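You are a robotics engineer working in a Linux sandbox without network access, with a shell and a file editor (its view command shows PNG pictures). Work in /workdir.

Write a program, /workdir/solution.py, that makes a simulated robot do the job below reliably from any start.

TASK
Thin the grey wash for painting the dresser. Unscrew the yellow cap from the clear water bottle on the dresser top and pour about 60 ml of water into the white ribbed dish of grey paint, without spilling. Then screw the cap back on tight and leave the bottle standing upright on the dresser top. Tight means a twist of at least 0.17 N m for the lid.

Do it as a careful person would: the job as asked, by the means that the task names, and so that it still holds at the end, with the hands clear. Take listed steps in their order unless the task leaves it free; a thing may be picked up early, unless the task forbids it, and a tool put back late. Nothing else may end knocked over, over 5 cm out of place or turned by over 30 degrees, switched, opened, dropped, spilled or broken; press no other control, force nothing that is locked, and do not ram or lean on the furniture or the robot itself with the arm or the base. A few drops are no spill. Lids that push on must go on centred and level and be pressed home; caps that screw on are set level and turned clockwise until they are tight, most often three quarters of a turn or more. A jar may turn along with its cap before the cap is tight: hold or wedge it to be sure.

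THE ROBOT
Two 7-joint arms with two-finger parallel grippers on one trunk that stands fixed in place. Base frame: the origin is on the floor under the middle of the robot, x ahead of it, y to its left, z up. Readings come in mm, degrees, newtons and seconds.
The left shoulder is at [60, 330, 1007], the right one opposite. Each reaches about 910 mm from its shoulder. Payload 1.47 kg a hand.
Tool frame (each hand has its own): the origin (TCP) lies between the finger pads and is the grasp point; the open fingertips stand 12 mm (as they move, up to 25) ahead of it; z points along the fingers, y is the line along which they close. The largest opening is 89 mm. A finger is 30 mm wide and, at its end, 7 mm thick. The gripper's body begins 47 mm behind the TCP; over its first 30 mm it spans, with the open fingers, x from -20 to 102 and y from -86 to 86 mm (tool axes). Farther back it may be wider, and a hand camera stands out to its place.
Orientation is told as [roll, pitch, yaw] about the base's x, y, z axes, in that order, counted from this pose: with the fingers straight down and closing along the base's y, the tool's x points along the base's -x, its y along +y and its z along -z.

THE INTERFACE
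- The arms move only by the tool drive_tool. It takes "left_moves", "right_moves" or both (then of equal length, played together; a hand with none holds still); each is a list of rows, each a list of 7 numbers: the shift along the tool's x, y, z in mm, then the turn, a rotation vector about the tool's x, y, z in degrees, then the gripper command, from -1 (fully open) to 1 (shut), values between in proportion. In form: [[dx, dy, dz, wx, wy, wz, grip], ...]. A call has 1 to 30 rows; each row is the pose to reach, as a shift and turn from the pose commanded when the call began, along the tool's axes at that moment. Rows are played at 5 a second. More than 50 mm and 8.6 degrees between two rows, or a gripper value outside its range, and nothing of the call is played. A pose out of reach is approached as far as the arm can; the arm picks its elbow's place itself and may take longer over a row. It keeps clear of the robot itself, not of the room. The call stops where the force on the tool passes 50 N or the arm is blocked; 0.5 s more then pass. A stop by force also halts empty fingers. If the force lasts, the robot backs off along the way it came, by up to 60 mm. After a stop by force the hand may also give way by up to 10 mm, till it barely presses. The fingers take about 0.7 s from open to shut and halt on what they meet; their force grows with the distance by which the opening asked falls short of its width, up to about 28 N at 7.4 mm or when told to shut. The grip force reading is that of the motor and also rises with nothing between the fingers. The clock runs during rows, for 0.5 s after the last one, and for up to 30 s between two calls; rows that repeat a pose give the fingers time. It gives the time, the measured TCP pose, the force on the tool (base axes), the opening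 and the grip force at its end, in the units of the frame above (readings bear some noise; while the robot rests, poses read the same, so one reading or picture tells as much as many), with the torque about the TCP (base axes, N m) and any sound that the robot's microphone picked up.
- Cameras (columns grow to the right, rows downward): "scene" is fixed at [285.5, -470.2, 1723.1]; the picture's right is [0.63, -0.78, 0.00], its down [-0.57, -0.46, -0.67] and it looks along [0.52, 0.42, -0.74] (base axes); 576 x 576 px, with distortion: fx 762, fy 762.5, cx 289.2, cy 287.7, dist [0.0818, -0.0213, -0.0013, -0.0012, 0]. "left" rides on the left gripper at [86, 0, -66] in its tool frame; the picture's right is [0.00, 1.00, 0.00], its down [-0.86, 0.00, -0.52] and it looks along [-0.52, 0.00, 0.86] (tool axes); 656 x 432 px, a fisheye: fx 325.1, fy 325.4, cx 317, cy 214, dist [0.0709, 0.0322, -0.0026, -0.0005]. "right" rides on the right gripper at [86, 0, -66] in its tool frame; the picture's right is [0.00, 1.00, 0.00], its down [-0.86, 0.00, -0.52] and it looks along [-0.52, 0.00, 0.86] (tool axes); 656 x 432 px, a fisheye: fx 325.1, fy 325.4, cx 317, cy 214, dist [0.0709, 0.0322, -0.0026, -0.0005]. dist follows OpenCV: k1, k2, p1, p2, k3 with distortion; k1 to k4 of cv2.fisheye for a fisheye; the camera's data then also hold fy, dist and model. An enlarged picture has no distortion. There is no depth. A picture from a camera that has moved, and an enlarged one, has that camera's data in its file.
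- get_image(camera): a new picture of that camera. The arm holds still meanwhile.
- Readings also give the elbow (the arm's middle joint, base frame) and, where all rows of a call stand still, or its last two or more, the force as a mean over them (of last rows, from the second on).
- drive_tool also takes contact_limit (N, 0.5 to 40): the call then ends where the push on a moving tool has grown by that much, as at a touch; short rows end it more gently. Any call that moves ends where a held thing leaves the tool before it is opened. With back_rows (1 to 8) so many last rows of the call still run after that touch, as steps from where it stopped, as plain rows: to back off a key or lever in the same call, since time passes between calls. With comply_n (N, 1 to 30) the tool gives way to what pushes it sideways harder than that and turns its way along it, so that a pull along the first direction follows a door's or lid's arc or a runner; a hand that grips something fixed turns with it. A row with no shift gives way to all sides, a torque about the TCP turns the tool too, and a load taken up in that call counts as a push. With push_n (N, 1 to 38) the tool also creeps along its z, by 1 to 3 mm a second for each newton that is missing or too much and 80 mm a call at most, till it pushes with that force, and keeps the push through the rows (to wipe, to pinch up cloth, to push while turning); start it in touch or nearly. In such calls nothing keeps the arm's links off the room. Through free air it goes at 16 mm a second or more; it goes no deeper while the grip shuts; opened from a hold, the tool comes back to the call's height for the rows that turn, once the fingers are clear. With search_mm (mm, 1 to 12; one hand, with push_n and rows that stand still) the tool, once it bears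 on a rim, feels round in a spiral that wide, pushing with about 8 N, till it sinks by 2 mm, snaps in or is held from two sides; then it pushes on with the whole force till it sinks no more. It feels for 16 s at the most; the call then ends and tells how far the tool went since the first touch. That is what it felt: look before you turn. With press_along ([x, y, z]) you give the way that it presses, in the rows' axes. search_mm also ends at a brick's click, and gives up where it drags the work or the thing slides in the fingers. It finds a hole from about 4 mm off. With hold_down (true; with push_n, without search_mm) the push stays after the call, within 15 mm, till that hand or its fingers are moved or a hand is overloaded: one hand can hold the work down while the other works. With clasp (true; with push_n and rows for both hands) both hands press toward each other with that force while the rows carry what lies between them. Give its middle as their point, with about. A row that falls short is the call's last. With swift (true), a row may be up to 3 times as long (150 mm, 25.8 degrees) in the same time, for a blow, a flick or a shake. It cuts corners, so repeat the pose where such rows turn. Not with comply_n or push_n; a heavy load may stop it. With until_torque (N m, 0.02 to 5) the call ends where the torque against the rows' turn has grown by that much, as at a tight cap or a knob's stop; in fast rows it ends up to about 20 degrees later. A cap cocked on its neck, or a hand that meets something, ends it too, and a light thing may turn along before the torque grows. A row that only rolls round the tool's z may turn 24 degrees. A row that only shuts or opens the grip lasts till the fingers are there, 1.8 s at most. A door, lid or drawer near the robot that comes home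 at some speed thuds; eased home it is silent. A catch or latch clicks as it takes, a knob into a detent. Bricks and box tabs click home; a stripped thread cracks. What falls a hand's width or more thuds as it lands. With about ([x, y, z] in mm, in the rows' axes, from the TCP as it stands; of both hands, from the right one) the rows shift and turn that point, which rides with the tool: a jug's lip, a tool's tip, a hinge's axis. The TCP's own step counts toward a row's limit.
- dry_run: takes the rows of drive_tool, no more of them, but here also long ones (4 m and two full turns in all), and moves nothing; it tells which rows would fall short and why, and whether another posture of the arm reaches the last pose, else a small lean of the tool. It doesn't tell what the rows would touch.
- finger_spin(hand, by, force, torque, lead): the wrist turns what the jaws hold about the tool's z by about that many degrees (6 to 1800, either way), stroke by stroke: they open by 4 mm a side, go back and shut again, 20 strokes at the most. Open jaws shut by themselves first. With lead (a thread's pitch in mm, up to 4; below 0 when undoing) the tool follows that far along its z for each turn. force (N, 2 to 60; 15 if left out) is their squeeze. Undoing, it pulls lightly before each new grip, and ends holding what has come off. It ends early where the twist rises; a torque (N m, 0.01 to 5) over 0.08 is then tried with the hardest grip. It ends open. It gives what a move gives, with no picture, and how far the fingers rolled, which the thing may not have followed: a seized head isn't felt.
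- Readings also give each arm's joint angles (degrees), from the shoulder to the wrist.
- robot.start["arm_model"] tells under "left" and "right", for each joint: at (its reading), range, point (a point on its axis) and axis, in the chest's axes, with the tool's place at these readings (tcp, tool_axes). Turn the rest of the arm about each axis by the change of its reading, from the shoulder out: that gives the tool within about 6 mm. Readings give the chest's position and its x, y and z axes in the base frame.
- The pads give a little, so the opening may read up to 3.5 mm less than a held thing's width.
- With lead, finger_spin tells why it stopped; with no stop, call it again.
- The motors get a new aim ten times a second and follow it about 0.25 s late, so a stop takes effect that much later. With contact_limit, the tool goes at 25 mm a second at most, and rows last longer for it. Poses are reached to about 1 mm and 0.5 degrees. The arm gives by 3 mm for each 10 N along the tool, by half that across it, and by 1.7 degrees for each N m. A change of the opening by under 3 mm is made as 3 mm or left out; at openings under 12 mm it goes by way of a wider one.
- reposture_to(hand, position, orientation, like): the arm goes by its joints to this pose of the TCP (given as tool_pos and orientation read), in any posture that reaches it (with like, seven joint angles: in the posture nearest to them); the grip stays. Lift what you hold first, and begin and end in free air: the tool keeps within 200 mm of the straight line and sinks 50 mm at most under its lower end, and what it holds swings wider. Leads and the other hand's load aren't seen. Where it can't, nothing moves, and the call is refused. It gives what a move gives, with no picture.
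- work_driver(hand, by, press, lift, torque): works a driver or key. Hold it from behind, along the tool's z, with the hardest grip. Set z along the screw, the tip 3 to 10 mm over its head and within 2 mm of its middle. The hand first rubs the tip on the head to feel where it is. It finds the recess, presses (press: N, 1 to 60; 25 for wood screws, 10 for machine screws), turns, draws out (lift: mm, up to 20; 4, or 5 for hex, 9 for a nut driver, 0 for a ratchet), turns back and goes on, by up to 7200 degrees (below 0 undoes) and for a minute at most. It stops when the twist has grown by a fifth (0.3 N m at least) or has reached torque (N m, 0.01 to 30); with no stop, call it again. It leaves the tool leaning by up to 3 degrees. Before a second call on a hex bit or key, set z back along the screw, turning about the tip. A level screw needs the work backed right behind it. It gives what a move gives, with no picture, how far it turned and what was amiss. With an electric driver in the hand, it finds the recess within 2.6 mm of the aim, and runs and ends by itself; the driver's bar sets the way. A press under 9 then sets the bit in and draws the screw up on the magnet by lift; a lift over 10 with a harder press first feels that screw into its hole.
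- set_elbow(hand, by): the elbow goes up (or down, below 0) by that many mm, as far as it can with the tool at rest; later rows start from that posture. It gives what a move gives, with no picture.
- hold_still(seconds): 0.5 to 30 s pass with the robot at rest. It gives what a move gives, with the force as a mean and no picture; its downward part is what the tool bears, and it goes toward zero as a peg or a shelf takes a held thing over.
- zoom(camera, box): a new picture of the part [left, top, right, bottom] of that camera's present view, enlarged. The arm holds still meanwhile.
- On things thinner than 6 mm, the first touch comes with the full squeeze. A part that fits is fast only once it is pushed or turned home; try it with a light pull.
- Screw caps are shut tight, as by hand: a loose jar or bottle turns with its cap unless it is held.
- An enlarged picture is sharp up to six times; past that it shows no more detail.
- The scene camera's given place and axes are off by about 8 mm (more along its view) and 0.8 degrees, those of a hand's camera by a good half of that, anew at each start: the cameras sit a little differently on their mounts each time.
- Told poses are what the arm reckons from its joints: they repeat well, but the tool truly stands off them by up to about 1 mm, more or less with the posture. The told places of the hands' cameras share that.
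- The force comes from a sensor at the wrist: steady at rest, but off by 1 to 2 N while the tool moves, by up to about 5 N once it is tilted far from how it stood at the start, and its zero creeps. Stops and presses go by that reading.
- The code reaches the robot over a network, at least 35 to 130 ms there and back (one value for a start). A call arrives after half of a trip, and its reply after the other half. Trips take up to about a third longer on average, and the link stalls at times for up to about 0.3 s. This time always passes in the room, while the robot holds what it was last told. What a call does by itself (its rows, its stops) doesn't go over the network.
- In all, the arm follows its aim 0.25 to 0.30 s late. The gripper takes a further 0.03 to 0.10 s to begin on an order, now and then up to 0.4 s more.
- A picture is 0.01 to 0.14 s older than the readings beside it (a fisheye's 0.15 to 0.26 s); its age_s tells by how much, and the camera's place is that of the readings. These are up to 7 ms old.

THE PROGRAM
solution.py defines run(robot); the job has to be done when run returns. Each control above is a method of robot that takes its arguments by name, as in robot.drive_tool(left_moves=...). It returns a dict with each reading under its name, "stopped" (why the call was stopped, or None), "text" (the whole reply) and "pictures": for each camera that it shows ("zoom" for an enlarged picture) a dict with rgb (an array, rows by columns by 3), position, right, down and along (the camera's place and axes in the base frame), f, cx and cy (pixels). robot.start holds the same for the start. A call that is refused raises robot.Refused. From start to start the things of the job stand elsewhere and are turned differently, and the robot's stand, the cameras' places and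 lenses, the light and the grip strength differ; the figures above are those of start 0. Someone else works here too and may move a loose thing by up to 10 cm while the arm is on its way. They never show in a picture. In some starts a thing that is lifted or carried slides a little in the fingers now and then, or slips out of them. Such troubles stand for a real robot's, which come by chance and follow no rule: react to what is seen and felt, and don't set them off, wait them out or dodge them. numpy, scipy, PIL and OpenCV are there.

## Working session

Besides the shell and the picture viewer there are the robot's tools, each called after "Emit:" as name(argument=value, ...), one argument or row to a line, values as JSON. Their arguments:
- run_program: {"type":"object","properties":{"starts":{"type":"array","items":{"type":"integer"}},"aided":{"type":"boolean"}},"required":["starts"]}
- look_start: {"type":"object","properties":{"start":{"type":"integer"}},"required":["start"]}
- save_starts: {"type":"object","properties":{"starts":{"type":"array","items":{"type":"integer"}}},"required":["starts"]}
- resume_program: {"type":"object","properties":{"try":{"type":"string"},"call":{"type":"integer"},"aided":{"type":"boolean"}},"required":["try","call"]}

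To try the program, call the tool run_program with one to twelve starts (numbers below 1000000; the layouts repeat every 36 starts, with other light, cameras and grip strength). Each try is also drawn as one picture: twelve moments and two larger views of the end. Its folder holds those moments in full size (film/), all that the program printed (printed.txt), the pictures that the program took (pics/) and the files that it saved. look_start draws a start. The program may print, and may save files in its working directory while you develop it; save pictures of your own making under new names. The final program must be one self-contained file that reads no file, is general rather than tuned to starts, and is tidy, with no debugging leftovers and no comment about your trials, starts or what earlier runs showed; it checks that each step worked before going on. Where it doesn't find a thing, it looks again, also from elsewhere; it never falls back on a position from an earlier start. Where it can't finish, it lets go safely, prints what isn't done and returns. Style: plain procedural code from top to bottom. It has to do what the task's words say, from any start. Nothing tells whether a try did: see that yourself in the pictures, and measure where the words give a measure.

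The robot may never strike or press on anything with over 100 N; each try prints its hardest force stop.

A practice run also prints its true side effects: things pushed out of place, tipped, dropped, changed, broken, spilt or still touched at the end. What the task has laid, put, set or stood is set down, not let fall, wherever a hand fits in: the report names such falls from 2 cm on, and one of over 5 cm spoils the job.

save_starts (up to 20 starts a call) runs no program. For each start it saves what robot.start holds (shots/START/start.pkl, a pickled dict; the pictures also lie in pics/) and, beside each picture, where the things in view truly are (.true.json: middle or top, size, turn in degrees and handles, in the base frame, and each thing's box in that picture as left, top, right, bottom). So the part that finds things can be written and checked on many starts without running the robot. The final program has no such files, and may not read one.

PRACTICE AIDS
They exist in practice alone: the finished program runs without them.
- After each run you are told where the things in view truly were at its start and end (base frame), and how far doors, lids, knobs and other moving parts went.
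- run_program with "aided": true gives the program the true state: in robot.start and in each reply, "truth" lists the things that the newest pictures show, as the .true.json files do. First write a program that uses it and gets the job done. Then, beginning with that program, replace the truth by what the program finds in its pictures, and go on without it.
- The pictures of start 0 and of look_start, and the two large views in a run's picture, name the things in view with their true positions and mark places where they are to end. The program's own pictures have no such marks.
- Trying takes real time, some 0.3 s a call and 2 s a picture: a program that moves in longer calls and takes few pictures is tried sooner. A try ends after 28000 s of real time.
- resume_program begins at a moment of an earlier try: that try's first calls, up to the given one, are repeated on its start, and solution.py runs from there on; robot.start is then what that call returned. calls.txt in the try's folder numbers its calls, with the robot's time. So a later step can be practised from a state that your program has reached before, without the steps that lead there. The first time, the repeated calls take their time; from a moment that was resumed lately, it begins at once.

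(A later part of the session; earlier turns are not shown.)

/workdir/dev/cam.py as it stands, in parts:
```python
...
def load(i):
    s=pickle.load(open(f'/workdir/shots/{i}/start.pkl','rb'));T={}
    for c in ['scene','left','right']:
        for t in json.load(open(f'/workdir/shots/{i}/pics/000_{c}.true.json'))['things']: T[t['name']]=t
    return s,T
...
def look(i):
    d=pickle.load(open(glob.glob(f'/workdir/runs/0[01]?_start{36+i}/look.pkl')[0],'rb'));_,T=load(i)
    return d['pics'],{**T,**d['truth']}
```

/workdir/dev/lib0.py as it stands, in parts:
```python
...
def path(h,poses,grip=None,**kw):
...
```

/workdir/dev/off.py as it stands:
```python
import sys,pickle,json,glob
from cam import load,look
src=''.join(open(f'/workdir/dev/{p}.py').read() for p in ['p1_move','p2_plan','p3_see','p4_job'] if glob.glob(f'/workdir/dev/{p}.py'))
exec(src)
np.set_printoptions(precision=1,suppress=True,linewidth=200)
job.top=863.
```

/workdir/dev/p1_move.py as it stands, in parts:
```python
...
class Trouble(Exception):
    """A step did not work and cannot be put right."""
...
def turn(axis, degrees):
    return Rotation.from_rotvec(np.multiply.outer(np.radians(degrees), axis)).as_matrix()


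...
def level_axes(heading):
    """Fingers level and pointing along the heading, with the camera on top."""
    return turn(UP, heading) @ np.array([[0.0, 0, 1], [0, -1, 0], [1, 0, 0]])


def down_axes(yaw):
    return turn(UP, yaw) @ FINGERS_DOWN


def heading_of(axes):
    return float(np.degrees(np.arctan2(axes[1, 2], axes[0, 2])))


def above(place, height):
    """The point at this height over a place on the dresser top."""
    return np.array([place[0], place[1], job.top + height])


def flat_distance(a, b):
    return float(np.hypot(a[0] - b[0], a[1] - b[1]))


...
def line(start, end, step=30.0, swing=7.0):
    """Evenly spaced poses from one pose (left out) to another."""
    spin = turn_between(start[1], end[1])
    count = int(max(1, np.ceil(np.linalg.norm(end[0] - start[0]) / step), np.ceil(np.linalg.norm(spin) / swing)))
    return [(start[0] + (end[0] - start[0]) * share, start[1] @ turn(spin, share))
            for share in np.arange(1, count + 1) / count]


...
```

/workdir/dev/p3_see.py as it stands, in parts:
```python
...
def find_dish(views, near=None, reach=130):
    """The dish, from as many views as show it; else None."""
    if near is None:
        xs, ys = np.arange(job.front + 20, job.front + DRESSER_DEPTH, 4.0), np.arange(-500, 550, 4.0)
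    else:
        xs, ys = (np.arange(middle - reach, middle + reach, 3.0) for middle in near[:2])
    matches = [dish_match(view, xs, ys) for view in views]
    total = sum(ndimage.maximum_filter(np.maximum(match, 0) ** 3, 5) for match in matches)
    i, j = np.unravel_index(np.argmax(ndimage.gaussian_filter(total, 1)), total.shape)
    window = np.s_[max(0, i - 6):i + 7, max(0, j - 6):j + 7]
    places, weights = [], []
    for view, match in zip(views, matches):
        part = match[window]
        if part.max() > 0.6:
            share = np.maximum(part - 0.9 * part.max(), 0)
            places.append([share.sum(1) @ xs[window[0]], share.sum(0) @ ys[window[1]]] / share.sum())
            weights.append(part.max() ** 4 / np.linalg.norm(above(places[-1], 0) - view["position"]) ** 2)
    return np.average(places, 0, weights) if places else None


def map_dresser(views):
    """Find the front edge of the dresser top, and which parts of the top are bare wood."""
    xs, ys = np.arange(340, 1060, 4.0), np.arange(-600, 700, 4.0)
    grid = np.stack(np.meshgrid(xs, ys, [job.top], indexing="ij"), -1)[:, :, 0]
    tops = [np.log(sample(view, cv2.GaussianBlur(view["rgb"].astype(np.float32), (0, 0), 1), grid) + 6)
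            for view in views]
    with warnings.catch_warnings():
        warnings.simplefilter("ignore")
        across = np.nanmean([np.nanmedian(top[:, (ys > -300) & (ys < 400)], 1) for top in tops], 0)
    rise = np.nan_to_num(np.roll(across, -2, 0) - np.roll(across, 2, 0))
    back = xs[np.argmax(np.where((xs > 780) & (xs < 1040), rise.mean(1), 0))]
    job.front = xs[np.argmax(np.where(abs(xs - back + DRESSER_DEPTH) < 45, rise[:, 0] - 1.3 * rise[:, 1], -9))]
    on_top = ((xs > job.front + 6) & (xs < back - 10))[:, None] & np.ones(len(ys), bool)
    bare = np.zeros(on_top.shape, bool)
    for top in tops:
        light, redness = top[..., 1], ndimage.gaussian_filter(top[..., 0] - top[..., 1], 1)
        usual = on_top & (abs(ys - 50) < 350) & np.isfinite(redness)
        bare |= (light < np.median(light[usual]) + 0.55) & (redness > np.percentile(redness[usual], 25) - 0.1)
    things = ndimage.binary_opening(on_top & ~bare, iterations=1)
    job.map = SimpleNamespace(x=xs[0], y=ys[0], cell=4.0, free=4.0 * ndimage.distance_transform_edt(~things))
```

View /workdir/pics/v.png

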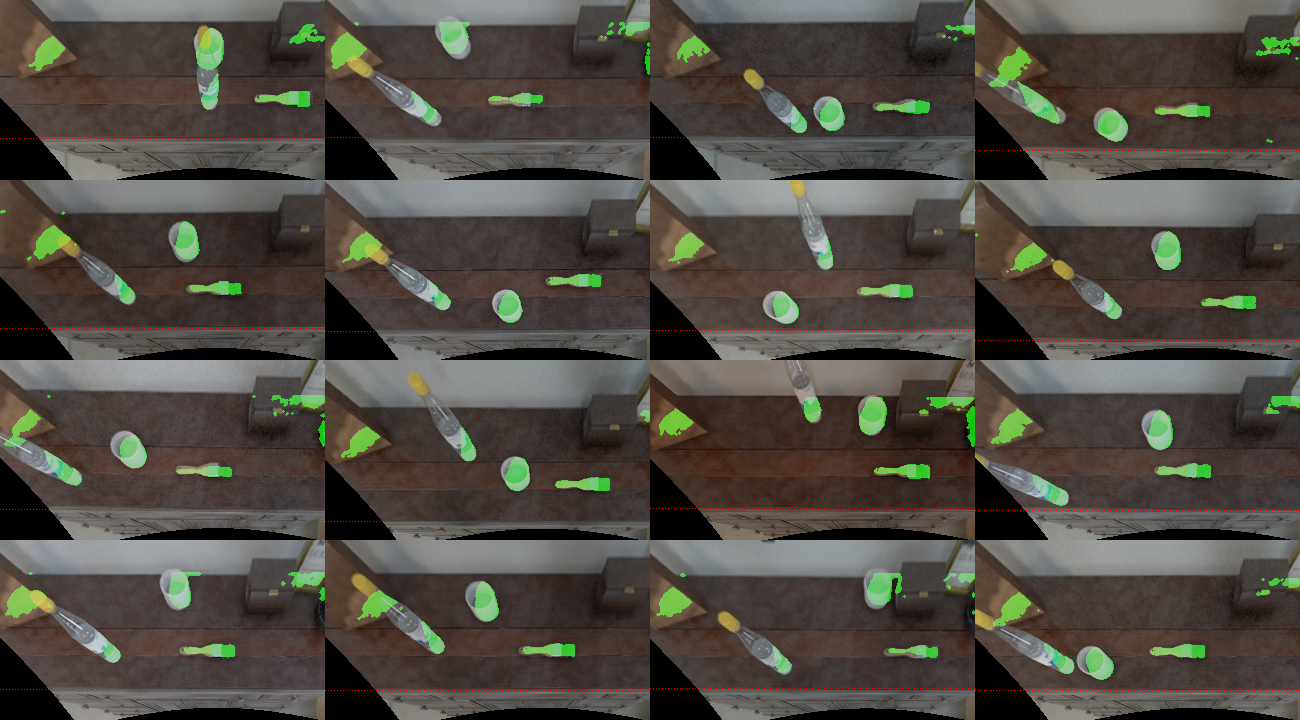

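```bash
cd /workdir/dev; cat > p2_plan.py <<'E'
# ---------------------------------------------------------------- reach and clearance

UPPER_ARM = (52.5, 293.0)
FOREARM = (-77.5, 342.5)
WRIST_OFFSET = 76.0
HAND_LENGTH = 247.0
HAND_BALLS = np.array([
    [0, 45, 5, 16], [0, -45, 5, 16], [0, 50, -25, 18], [0, -50, -25, 18], [0, 64, -58, 16], [0, -64, -58, 16],
    [0, 22, -75, 30], [0, -22, -75, 30], [0, 14, -120, 40], [0, -14, -120, 40], [-38, 0, -100, 24],
    [88, 0, -82, 22], [0, 0, -170, 42], [0, 0, -215, 44], [0, 0, -250, 46]], float)


def unit(vectors):
    return vectors / (np.linalg.norm(vectors, axis=-1, keepdims=True) + 1e-9)


def dot(a, b):
    return (a * b).sum(-1)


def posture(hand, poses):
    """The elbow-up postures for a list of poses.

    Gives the joint angles, the margin to the nearest joint limit, and balls that cover arm and hand.
    """
    positions, axes = np.array([p for p, _ in poses]), np.array([a for _, a in poses])
    shoulder = job.shoulder[hand]
    along = axes[:, :, 2]
    upper, fore = np.hypot(*UPPER_ARM), np.hypot(*FOREARM)
    upper_lean, fore_lean = np.arctan2(*UPPER_ARM), np.arctan2(*FOREARM)
    wrist = positions - HAND_LENGTH * along + 30 * UP
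    for _ in range(14):
        reach = wrist - shoulder
        swing = np.arctan2(reach[:, 1], reach[:, 0])
        out = np.stack([np.cos(swing), np.sin(swing), 0 * swing], -1)
        stretch = (dot(reach, reach) - upper ** 2 - fore ** 2) / (2 * upper * fore)
        bend = np.arccos(np.clip(stretch, -1, 1))
        lean = np.arctan2(dot(reach, out), reach[:, 2]) - np.arctan2(fore * np.sin(bend), upper + fore * np.cos(bend))
        slope = lean + bend - fore_lean
        forearm = np.sin(slope)[:, None] * out + np.cos(slope)[:, None] * UP
        offset = unit(forearm - dot(forearm, along)[:, None] * along)
        miss = positions - HAND_LENGTH * along - WRIST_OFFSET * offset - wrist
        wrist = wrist + 0.7 * miss
    normal, hinge = np.cross(UP, out), unit(np.cross(forearm, along))
    joints = np.degrees(np.stack([
        swing, lean - upper_lean, 0 * swing, bend + upper_lean - fore_lean,
        np.arctan2(dot(np.cross(normal, hinge), forearm), dot(normal, hinge)),
        np.arccos(np.clip(dot(forearm, along), -1, 1)),
        np.arctan2(dot(np.cross(offset, axes[:, :, 0]), along), dot(offset, axes[:, :, 0]))], -1))
    joints[:, ::2] *= -SIDE[hand]
    margin = np.min([joints[:, 3] - 34, 170 - joints[:, 3], 174 - abs(joints[:, 4]), joints[:, 5] - 12,
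                     175 - joints[:, 5], 174 - abs(joints[:, 6])], 0)
    margin[np.linalg.norm(miss, axis=1) > 3] = -50
    elbow = shoulder + upper * (np.sin(lean)[:, None] * out + np.cos(lean)[:, None] * UP)
    bone = wrist - FOREARM[1] * forearm
    centres = [(shoulder + elbow) / 2, elbow] + [bone + share * (wrist - bone) for share in (0, 0.25, 0.5, 0.75, 1)]
    centres = np.concatenate([np.stack(centres, 1),
                              positions[:, None] + np.einsum("nij,mj->nmi", axes, HAND_BALLS[:, :3])], 1)
    return SimpleNamespace(joints=joints, margin=margin, centres=centres,
                           radii=np.r_[70, 80, 65, 55, 55, 58, 64, HAND_BALLS[:, 3]])


def gap_to_post(centres, radii, place, radius, height):
    out = np.hypot(centres[..., 0] - place[0], centres[..., 1] - place[1]) - radius
    over = centres[..., 2] - job.top - height
    return float((np.hypot(np.maximum(out, 0), np.maximum(over, 0)) - radii).min())


def gap_to_room(centres, radii):
    """The least distance to the dresser top, the wall, and the things that stand at both its ends."""
    x, y, z = centres[..., 0] - job.front, centres[..., 1], centres[..., 2] - job.top

    def corner(*outside):
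        return np.sqrt(sum(np.maximum(distance, 0) ** 2 for distance in outside))

    return float((np.min([corner(-x, z), DRESSER_DEPTH + 10 - x,
                          corner(290 - x, job.left_end - y, z - 340),
                          corner(225 - x, job.left_end + 110 - y, z - 340),
                          corner(295 - x, y - job.right_end, z - 95),
                          corner(170 - x, y - job.right_end + 170, z - 260)], 0) - radii).min())


def gap_between(one, other):
    apart = np.linalg.norm(one.centres.reshape(-1, 1, len(one.radii), 1, 3)
                           - other.centres.reshape(1, -1, 1, len(other.radii), 3), axis=-1)
    return float((apart - one.radii[:, None] - other.radii).min())


def bare_within(place):
    """How far around a place the dresser top is bare."""
    i = np.clip(round((place[0] - job.map.x) / job.map.cell), 0, job.map.free.shape[0] - 1)
    j = np.clip(round((place[1] - job.map.y) / job.map.cell), 0, job.map.free.shape[1] - 1)
    return float(job.map.free[i, j])


def ease(hand, poses):
    """How freely a hand can hold the bottle at these poses: below zero it cannot."""
    arm = posture(hand, poses)
    if arm.joints[:, 4].min() < 0:
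        return -99.0
    gap = min(gap_to_room(arm.centres, arm.radii),
              gap_to_post(arm.centres, arm.radii, job.dish, DISH_RADIUS, DISH_HEIGHT))
    return float(min(arm.margin.min(), gap - 2))


def side_pose(place, heading, lift=0.0, back=0.0):
    axes = level_axes(heading)
    return above(place, GRIP_HEIGHT + lift) - back * axes[:, 2], axes


def headings(hand):
    """A hand comes from its own side, which leaves the middle to the other one."""
    return [-SIDE[hand] * angle for angle in range(10, 101, 5)]


def best_of(options, enough=18.0):
    """From (ease, cost, choice): the cheapest choice, where ease short of enough counts as a cost."""
    rated = [(cost + 6 * max(0.0, enough - free), free, choice) for free, cost, choice in options if free > 0]
    return min(rated, key=lambda item: item[0]) if rated else None


def plan_grasp(hand, place):
    options = []
    for heading in headings(hand):
        poses = [side_pose(place, heading, lift, back) for lift, back in ((0, 0), (0, 35), (0, 70), (35, 130), (60, 0))]
        options.append((ease(hand, poses), 0.3 * abs(abs(heading) - 50), heading))
    return best_of(options)


def pour_pose(hand, heading, tilt, lip=None):
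    """The pose that holds the bottle at this tilt: low over the dresser, its lip moving in over the dish."""
    level = level_axes(heading)
    way = -SIDE[hand] * level[:, 1]
    axes = level @ turn(UP, -SIDE[hand] * tilt)
    lip = np.array([BOTTLE_HEIGHT - GRIP_HEIGHT, -SIDE[hand] * MOUTH_RADIUS, 0]) if lip is None else lip
    sine, cosine = np.sin(np.radians(tilt)), np.cos(np.radians(tilt))
    foot = BOTTLE_HEIGHT * cosine + (BOTTLE_RADIUS - MOUTH_RADIUS) * sine
    knuckle = (lip[0] + 16) * cosine + (78 - MOUTH_RADIUS) * sine
    height = max(foot + 26, knuckle + 20, DISH_HEIGHT + 38)
    short = 8 + 115 * max(0.0, 1 - tilt / 58) ** 1.3
    return above(job.dish, height) - short * way - axes @ lip, axes


def plan_pour(hand):
    options = []
    for heading in headings(hand):
        poses = [pour_pose(hand, heading, tilt) for tilt in (0, 20, 40, 60, 75, 95)]
        body = np.array([p + a[:, 0] * along for p, a in poses for along in (-85, -30, 30)])
        free = min(ease(hand, poses), gap_to_room(body, 30.0) + 8, poses[0][0][0] - job.front + 25)
        options.append((free, 0.3 * abs(abs(heading) - 50) + max(0.0, job.front + 45 - poses[0][0][0]), heading))
    return best_of(options)


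def plan_carry(hand, start, end):
    """A path for the upright bottle from one pose to another, as low as what lies under it allows."""
    track = line(start, end, step=14, swing=4)
    lift = 15.0 if min(bare_within(p) for p, _ in track) > BOTTLE_RADIUS + 8 else 32.0
    if min(flat_distance(p, job.dish) for p, _ in track) < BOTTLE_RADIUS + DISH_RADIUS + 18:
        lift = DISH_HEIGHT + 28
    for lift in (lift, DISH_HEIGHT + 28):
        poses = [(above(p, GRIP_HEIGHT + lift), axes) for p, axes in [start] + track]
        free = ease(hand, poses[::2] + poses[-1:])
        if free > 4:
            break
    return free, lift, poses


def cap_pose(hand, place, height, wrist):
    """The capper upright over a place, with its last joint at this angle."""
    toward = np.array(place[:2]) - job.shoulder[hand][:2]
    yaw = np.degrees(np.arctan2(toward[1], toward[0])) + 180 + SIDE[hand] * wrist
    return above(place, height), down_axes(yaw)


def plan_work(hand, start, pour_heading):
    """A place to stand the bottle where the other hand reaches the cap, and the holder's heading there."""
    pour_start = pour_pose(hand, pour_heading, 0)
    places = [np.array([x, y]) for x in job.front + np.arange(55, 200, 20) for y in range(-300, 341, 20)]
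    places = [place for place in places if bare_within(place) > BOTTLE_RADIUS + 14
              and flat_distance(place, job.dish) > BOTTLE_RADIUS + DISH_RADIUS + 35] + [start[0][:2]]
    reach = posture(OTHER[hand], [cap_pose(OTHER[hand], place, CAP_MIDDLE + 45, 0) for place in places]).margin

    def detour(place):
        way = flat_distance(place, start[0])
        return (0.2 * (way + 2 * flat_distance(place, pour_start[0])) + 25 * (way > 1)
                + max(0.0, job.front + 75 - place[0]))

    options = []
    for place, margin in sorted(zip(places, reach), key=lambda item: detour(item[0]) + 6 * max(0, 18 - item[1])):
        if margin < 4:
            continue
        capper = posture(OTHER[hand], [cap_pose(OTHER[hand], place, CAP_MIDDLE + 8, 0)])
        capper.centres, capper.radii = capper.centres[:, :7], capper.radii[:7]
        rated = []
        for heading in headings(hand)[::2] + [heading_of(start[1])]:
            poses = [side_pose(place, heading), side_pose(place, heading, back=90)]
            free = min(ease(hand, poses), gap_between(posture(hand, poses[:1]), capper) - 30)
            rated.append((free, 0.2 * (abs(heading - heading_of(start[1])) + abs(heading - pour_heading)), heading))
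        best = best_of(rated)
        if best:
            pose = side_pose(place, best[2])
            there, back = plan_carry(hand, start, pose), plan_carry(hand, pose, pour_start)
            options.append((min(best[1], margin, there[0] + 6, back[0] + 6),
                            detour(place) + 0.4 * (there[1] + back[1]), (place, best[2])))
        if sum(free > 0 for free, _, _ in options) >= 14:
            break
    return best_of(options)


def plan_job(hand):
    """Grasp, work place and pour for this hand as the holder, with their cost; None if it can't do all."""
    grasp, pour = plan_grasp(hand, job.bottle), plan_pour(hand)
    work = grasp and pour and plan_work(hand, side_pose(job.bottle, grasp[2]), pour[2])
    return work and SimpleNamespace(cost=grasp[0] + work[0] + pour[0], grasp=grasp[2], pour=pour[2],
                                    place=work[2][0], heading=work[2][1])


def plan_parking(hand, holder_poses):
    """The nearest place over the dresser where the capper is clear of the holder's path."""
    holder = posture(OTHER[hand], holder_poses)
    bottle = SimpleNamespace(radii=np.array([34.0, 34, 34, 30, 18]), centres=np.array(
        [[p + a[:, 0] * along for along in (-80, -35, 10, 45, 80)] for p, a in holder_poses]))
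    position, axes = job.aim[hand]
    places = [above((x, y), height) for x in job.front + np.arange(40, 260, 35) for y in range(-420, 421, 35)
              for height in (CAP_MIDDLE + 45, CAP_MIDDLE + 110, CAP_MIDDLE + 180)]
    places = [position] + sorted(places, key=lambda p: flat_distance(p, position) + 2.5 * abs(p[2] - position[2])
                                 + 1.5 * max(0.0, job.front + 100 - p[0]))
    wrist = posture(hand, [(position, axes)]).joints[0, 6]
    for place in places:
        pose = cap_pose(hand, place, place[2] - job.top, wrist)
        arm = posture(hand, [pose])
        if (arm.joints[0, 3] > 42 and gap_to_room(arm.centres, arm.radii) > 30
                and min(gap_between(arm, holder), gap_between(arm, bottle)) > 45):
            return pose
    raise Trouble("there is no room to hold the cap out of the way")


E
python3 - <<'E'
s=open('p3_see.py').read()
s=s.replace('''    job.map = SimpleNamespace(x=xs[0], y=ys[0], cell=4.0, free=4.0 * ndimage.distance_transform_edt(~things))
''','''    job.map = SimpleNamespace(x=xs[0], y=ys[0], cell=4.0, things=things, grid=grid)


def mark_clutter():
    """Take the bottle and the dish off the map, and note where the things at the dresser's ends begin."""
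    x, y = job.map.grid[..., 0], job.map.grid[..., 1]
    from_bottle, from_dish = (np.hypot(x - place[0], y - place[1]) for place in (job.bottle, job.dish))
    things = job.map.things & (from_bottle > BOTTLE_RADIUS + 15) & (from_dish > DISH_RADIUS + 15)
    job.map.free = job.map.cell * ndimage.distance_transform_edt(~things)
    at_left = things & (x > job.front + 260) & (y > 280) & (from_bottle > 110) & (from_dish > 110)
    job.left_end = np.percentile(y[at_left], 2) - 40 if at_left.sum() > 30 else 360.0
    job.left_end = max(job.left_end, job.bottle[1] + 70)
    job.right_end = min(-280.0, job.dish[1] - 65, job.bottle[1] - 90)
''').replace("if part.max() > 0.6:","if part.max() > 0.68:")
open('p3_see.py','w').write(s)
E
cat > t2.py <<'E'
exec(open('off.py').read())
import time,os
job.shoulder={'left':np.array([60,330,1007.]),'right':np.array([60,-330,1007.])}
print(posture('left',[((598,130,970),level_axes(-55))]).joints,posture('right',[(np.array([520,40,1066.]),down_axes(120))]).joints,posture('right',[cap_pose('right',(520,40),203,100)]).joints,posture('left',[cap_pose('left',(520,40),203,100)]).joints)
rng=np.random.default_rng(0);bad=0;relay=0;n=0
for i in [k for k in range(36) if k not in (18,21,27)]+[18,21,27]:
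    P,T=look(i if i not in (18,21,27) else {18:16,21:9,27:26}[i]);T=load(i)[1]
    map_dresser([P['left'],P['right']])
    b0,d0=np.array(T['water bottle']['centre'][:2]),np.array(T['paint dish']['centre'][:2]);job.bottle,job.dish=b0,d0;mark_clutter()
    t=time.time();pl={h:plan_job(h) for h in HANDS}
    f=lambda p:None if not p else f'{p.cost:.0f} g{p.grasp} w{p.place.astype(int).tolist()} {p.heading:.0f} p{p.pour}'
    print(i,job.front,int(job.left_end),b0.astype(int),d0.astype(int),f(pl['left']),'|',f(pl['right']),round(time.time()-t,1))
E
python3 t2.py
```

```text
[[   2.8   12.7    0.   134.1  122.9   70.4 -152.6]] [[38.8 24.3  0.  68.5  0.  87.2 98.8]] [[ 38.8  24.3   0.   68.5   0.   87.2 100. ]] [[ 32.2  13.2   0.   84.2  -0.   82.6 100. ]]
0 504.0 408 [ 652 -143] [ 829 -141] 150 g-60 w[639, -220] -70 p-50 | 210 g50 w[579, 40] 60 p50 0.5
1 504.0 448 [821 -13] [644  18] 206 g-50 w[579, -120] -70 p-55 | 235 g50 w[579, 120] 70 p55 0.5
2 508.0 504 [593 273] [883 175] 262 g-50 w[583, -40] -60 p-50 | None 0.3
3 460.0 400 [713 -70] [ 703 -217] 173 g-55 w[575, -200] -70 p-60 | 185 g50 w[535, -20] 70 p50 0.5
4 508.0 428 [554 110] [582 -20] None | None 0.1
5 460.0 400 [689 -61] [548 -13] 371 g-55 w[535, -160] -60 p-55 | 363 g50 w[615, 100] 100 p55 0.5
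6 456.0 458 [588 388] [538 151] 360 g-50 w[531, 0] -60 p-45 | None 0.3
7 404.0 512 [504 386] [722  16] 231 g-50 w[519, 20] -70 p-50 | 187 g75 w[599, 120] 70 p50 0.5
8 464.0 384 [583 192] [772 -43] 206 g-50 w[559, -60] -70 p-50 | 147 g70 w[583, 192] 70 p50 0.5
9 456.0 460 [704 145] [ 741 -228] 223 g-50 w[611, -220] -70 p-55 | 207 g55 w[551, 0] 70 p50 0.5
10 452.0 440 [573 229] [540 -40] None | 323 g100 w[573, 229] 100 p55 0.3
11 460.0 432 [730 -48] [562  44] 267 g-60 w[535, -80] -60 p-55 | 329 g50 w[635, 160] 100 p60 0.5
12 456.0 452 [734  -7] [534 150] 310 g-60 w[531, 0] -60 p-45 | None 0.3
13 420.0 508 [471 223] [ 650 -148] 218 g-65 w[535, -220] -80 p-60 | 173 g80 w[535, -20] 70 p50 0.5
14 416.0 380 [524 146] [744 -69] 195 g-65 w[611, -140] -65 p-50 | 154 g70 w[524, 146] 70 p50 0.5
15 508.0 440 [631 324] [648 134] 245 g-50 w[563, 0] -60 p-45 | 204 g65 w[631, 324] 65 p60 0.5
16 460.0 500 [578 403] [666 166] 200 g-50 w[535, 40] -60 p-50 | None 0.3
17 460.0 492 [614 362] [736  31] 199 g-50 w[595, -60] -60 p-50 | 221 g70 w[615, 120] 70 p50 0.5
19 508.0 463 [740 102] [699 -54] 188 g-50 w[583, -120] -70 p-55 | 181 g45 w[583, 40] 60 p50 0.5
20 412.0 452 [687 123] [585 -72] 206 g-50 w[487, 0] -70 p-65 | 172 g85 w[487, 0] 80 p55 0.5
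22 464.0 496 [842  47] [ 809 -186] 222 g-50 w[619, -140] -70 p-55 | 228 g50 w[559, 0] 60 p50 0.5
23 500.0 456 [678  35] [785  72] 163 g-50 w[595, -60] -60 p-50 | 145 g55 w[635, 160] 70 p50 0.5
24 456.0 444 [505 359] [747 -33] 234 g-50 w[551, -60] -70 p-50 | 183 g75 w[611, 100] 70 p50 0.5
25 508.0 400 [554  47] [ 886 -238] None | 244 g65 w[554, 47] 65 p30 0.3
26 460.0 468 [595 247] [828 -14] 233 g-50 w[555, 0] -70 p-50 | 165 g70 w[595, 247] 70 p50 0.5
28 456.0 356 [633 247] [778  52] 196 g-50 w[571, -20] -60 p-50 | 123 g65 w[633, 247] 65 p50 0.5
29 460.0 436 [565 132] [724 -51] 184 g-60 w[615, -140] -70 p-50 | 129 g70 w[565, 132] 70 p50 0.5
30 464.0 504 [552 166] [ 840 -208] None | 218 g70 w[552, 166] 70 p35 0.3
31 416.0 451 [546 252] [563 108] 219 g-50 w[491, 0] -70 p-50 | 248 g65 w[491, 220] 80 p65 0.5
32 456.0 440 [555 334] [550 196] 309 g-50 w[511, 80] -60 p-40 | None 0.3
33 512.0 412 [ 659 -173] [ 788 -275] None | 256 g50 w[587, 40] 60 p50 0.3
34 412.0 488 [598 130] [761  22] 188 g-55 w[547, 20] -60 p-50 | 109 g65 w[598, 130] 65 p50 0.5
35 460.0 400 [ 817 -118] [512 -83] None | None 0.1
18 460.0 500 [744 348] [767 -74] 260 g-50 w[555, -80] -70 p-50 | None 0.3
21 456.0 460 [696 238] [ 772 -237] 241 g-50 w[631, -220] -70 p-60 | 238 g60 w[571, 20] 60 p50 0.5
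27 460.0 468 [667 269] [867 -92] 273 g-50 w[655, -280] -70 p-50 | 223 g65 w[635, 160] 65 p50 0.5
```

```bash
cd /workdir/dev; ls -la . ..; cat p1_move.py
```

```text
.:
total 116
drwxr-xr-x 2 agent agent  4096 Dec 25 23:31 .
drwxr-xr-x 7 agent agent  4096 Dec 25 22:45 ..
-rw-r--r-- 1 agent agent  1413 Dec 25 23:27 cam.py
-rw-r--r-- 1 agent agent  1200 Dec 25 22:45 e1.py
-rw-r--r-- 1 agent agent  1281 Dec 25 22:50 e2.py
-rw-r--r-- 1 agent agent  1534 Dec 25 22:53 e3.py
-rw-r--r-- 1 agent agent  1247 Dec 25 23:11 e4.py
-rw-r--r-- 1 agent agent  1062 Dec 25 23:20 e5.py
-rw-r--r-- 1 agent agent   627 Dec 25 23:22 e6.py
-rw-r--r-- 1 agent agent   655 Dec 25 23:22 g1.py
-rw-r--r-- 1 agent agent   775 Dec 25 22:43 k1.py
-rw-r--r-- 1 agent agent  1773 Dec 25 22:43 kin.py
-rw-r--r-- 1 agent agent  2316 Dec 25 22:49 lib0.py
-rwxr-xr-x 1 agent agent    68 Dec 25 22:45 mk.sh
-rw-r--r-- 1 agent agent   552 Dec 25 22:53 mont.py
-rw-r--r-- 1 agent agent   604 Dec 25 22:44 o1.py
-rw-r--r-- 1 agent agent   433 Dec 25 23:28 o2.py
-rw-r--r-- 1 agent agent   273 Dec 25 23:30 off.py
-rw-r--r-- 1 agent agent  6525 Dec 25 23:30 p1_move.py
-rw-r--r-- 1 agent agent 11930 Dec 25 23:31 p2_plan.py
-rw-r--r-- 1 agent agent 11261 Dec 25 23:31 p3_see.py
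-rw-r--r-- 1 agent agent  1079 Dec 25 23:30 t1.py
-rw-r--r-- 1 agent agent  1040 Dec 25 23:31 t2.py

..:
total 40
drwxr-xr-x  7 agent agent 4096 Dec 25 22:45 .
drwxr-xr-x 22 root  root  4096 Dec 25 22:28 ..
drwxr-xr-x  2 agent agent 4096 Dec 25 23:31 dev
drwxr-xr-x  2 agent agent 4096 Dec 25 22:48 pics
drwxr-xr-x 44 agent agent 4096 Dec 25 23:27 runs
drwxr-xr-x 38 agent agent 4096 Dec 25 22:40 shots
-rw-r--r--  1 agent agent 4716 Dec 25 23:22 solution.py
drwxr-xr-x  3 agent agent 4096 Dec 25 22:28 start0
-rw-r--r--  1 agent agent  914 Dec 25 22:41 survey.py
"""Thin the grey wash: uncap the water bottle, pour 60 ml into the dish, cap the bottle again.

One hand (the holder) takes the bottle from the side and pours by rolling its wrist; the other
(the capper) works the cap from above. The amount is read from the level in the dish.
Lengths are in mm and angles in degrees. A pose is a pair (position, axes as columns).
"""
import warnings
from types import SimpleNamespace

import cv2
import numpy as np
from scipy import ndimage
from scipy.optimize import least_squares
from scipy.spatial.transform import Rotation

WANTED_ML = 60.0
TIGHT_NM = 0.35

DRESSER_HEIGHT = 863.0
DRESSER_DEPTH = 455.0
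BOTTLE_RADIUS = 32.0
BOTTLE_HEIGHT = 203.0
MOUTH_RADIUS = 11.0
GRIP_HEIGHT = 110.0
CAP_MIDDLE = 199.5
RING_MIDDLE = 188.5
DISH_RADIUS = 50.0
DISH_HEIGHT = 50.0

HANDS = ("left", "right")
SIDE = {"left": 1, "right": -1}
OTHER = {"left": "right", "right": "left"}
OPEN, SHUT = -1.0, 1.0
UP = np.array([0.0, 0.0, 1.0])
FINGERS_DOWN = np.diag([-1.0, 1.0, -1.0])

job = SimpleNamespace()


class Trouble(Exception):
    """A step did not work and cannot be put right."""


# ---------------------------------------------------------------- poses and moves

def turn(axis, degrees):
    return Rotation.from_rotvec(np.multiply.outer(np.radians(degrees), axis)).as_matrix()


def axes_of(orientation):
    return Rotation.from_euler("xyz", orientation, degrees=True).as_matrix() @ FINGERS_DOWN


def turn_between(first, second):
    """Rotation vector from one set of axes to another, in the first one's axes."""
    return np.degrees(Rotation.from_matrix(first.T @ second).as_rotvec())


def level_axes(heading):
    """Fingers level and pointing along the heading, with the camera on top."""
    return turn(UP, heading) @ np.array([[0.0, 0, 1], [0, -1, 0], [1, 0, 0]])


def down_axes(yaw):
    return turn(UP, yaw) @ FINGERS_DOWN


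def heading_of(axes):
    return float(np.degrees(np.arctan2(axes[1, 2], axes[0, 2])))


def above(place, height):
    """The point at this height over a place on the dresser top."""
    return np.array([place[0], place[1], job.top + height])


def flat_distance(a, b):
    return float(np.hypot(a[0] - b[0], a[1] - b[1]))


def grip_for(opening):
    return 1.0 - 2.0 * opening / 89.0


def reading(hand, name):
    return np.array(job.reply[f"{hand}_{name}"], float)


def pose_of(hand):
    return reading(hand, "tool_pos"), axes_of(reading(hand, "orientation"))


def resync(hand):
    job.aim[hand] = pose_of(hand)


def line(start, end, step=30.0, swing=7.0):
    """Evenly spaced poses from one pose (left out) to another."""
    spin = turn_between(start[1], end[1])
    count = int(max(1, np.ceil(np.linalg.norm(end[0] - start[0]) / step), np.ceil(np.linalg.norm(spin) / swing)))
    return [(start[0] + (end[0] - start[0]) * share, start[1] @ turn(spin, share))
            for share in np.arange(1, count + 1) / count]


def follow(paths, **options):
    """Drive each hand through its list of poses. Returns why the robot stopped, or None."""
    length = max(len(poses) for poses in paths.values())
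    for first in range(0, length, 30):
        moves, ends = {}, {}
        for hand, poses in paths.items():
            position, axes = job.aim[hand]
            part = (poses + poses[-1:] * (length - len(poses)))[first:first + 30]
            moves[hand + "_moves"] = [[*(axes.T @ (p - position)).tolist(), *turn_between(axes, a).tolist(),
                                       float(job.grip[hand])] for p, a in part]
            ends[hand] = part[-1]
        job.reply = job.robot.drive_tool(**moves, **options)
        job.aim.update(ends)
        if job.reply["stopped"] or "push_n" in options:
            for hand in paths:
                resync(hand)
        if job.reply["stopped"]:
            return job.reply["stopped"]
    return None


def move(hand, position=None, axes=None, step=30.0, swing=7.0, rest=0, **options):
    start = job.aim[hand]
    end = (start[0] if position is None else np.array(position, float), start[1] if axes is None else axes)
    return follow({hand: line(start, end, step, swing) + [end] * rest}, **options)


def travel(hand, poses):
    """Follow a path through free air, and check that the hand got to its end."""
    stopped = follow({hand: poses})
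    if stopped:
        raise Trouble(f"the {hand} hand was stopped on its way ({stopped})")
    position, axes = pose_of(hand)
    if np.linalg.norm(position - poses[-1][0]) > 6 or np.linalg.norm(turn_between(axes, poses[-1][1])) > 4:
        resync(hand)
        raise Trouble(f"the {hand} hand did not reach its place")


def go(hand, position=None, axes=None, step=30.0, swing=7.0):
    start = job.aim[hand]
    end = (start[0] if position is None else np.array(position, float), start[1] if axes is None else axes)
    travel(hand, line(start, end, step, swing))


def settle(hand, position, axes):
    """Go to a pose in free air and take out what error remains."""
    go(hand, position, axes)
    for _ in range(2):
        wait(0.5)
        now, now_axes = pose_of(hand)
        if np.linalg.norm(now - position) < 0.5 and np.linalg.norm(turn_between(now_axes, axes)) < 0.35:
            return
        resync(hand)
        go(hand, position, axes)


def roll(hand, degrees, swing=20.0, **options):
    """Turn the hand about its own z."""
    position, axes = job.aim[hand]
    count = int(max(1, np.ceil(abs(degrees) / swing)))
    for part in np.array_split(np.arange(1, count + 1), int(np.ceil(abs(degrees) / 150 + 0.01))):
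        stopped = follow({hand: [(position, axes @ turn(UP, degrees * k / count)) for k in part]}, **options)
        if stopped:
            return stopped
    return None


def set_grip(hand, grip):
    job.grip[hand] = grip
    move(hand, rest=1)
    return float(reading(hand, "width"))


def wait(seconds):
    job.reply = job.robot.hold_still(seconds=seconds)


def reposture(hand, position, axes, joints):
    with warnings.catch_warnings():
        warnings.simplefilter("ignore")
        orientation = Rotation.from_matrix(axes @ FINGERS_DOWN).as_euler("xyz", degrees=True)
    job.reply = job.robot.reposture_to(hand=hand, position=[float(v) for v in position],
                                       orientation=orientation.tolist(), like=[float(v) for v in joints])
    job.aim[hand] = (np.array(position, float), axes)
    if job.reply["stopped"] or np.linalg.norm(pose_of(hand)[0] - position) > 6:
        resync(hand)
        raise Trouble(f"the {hand} arm could not change its posture")
```

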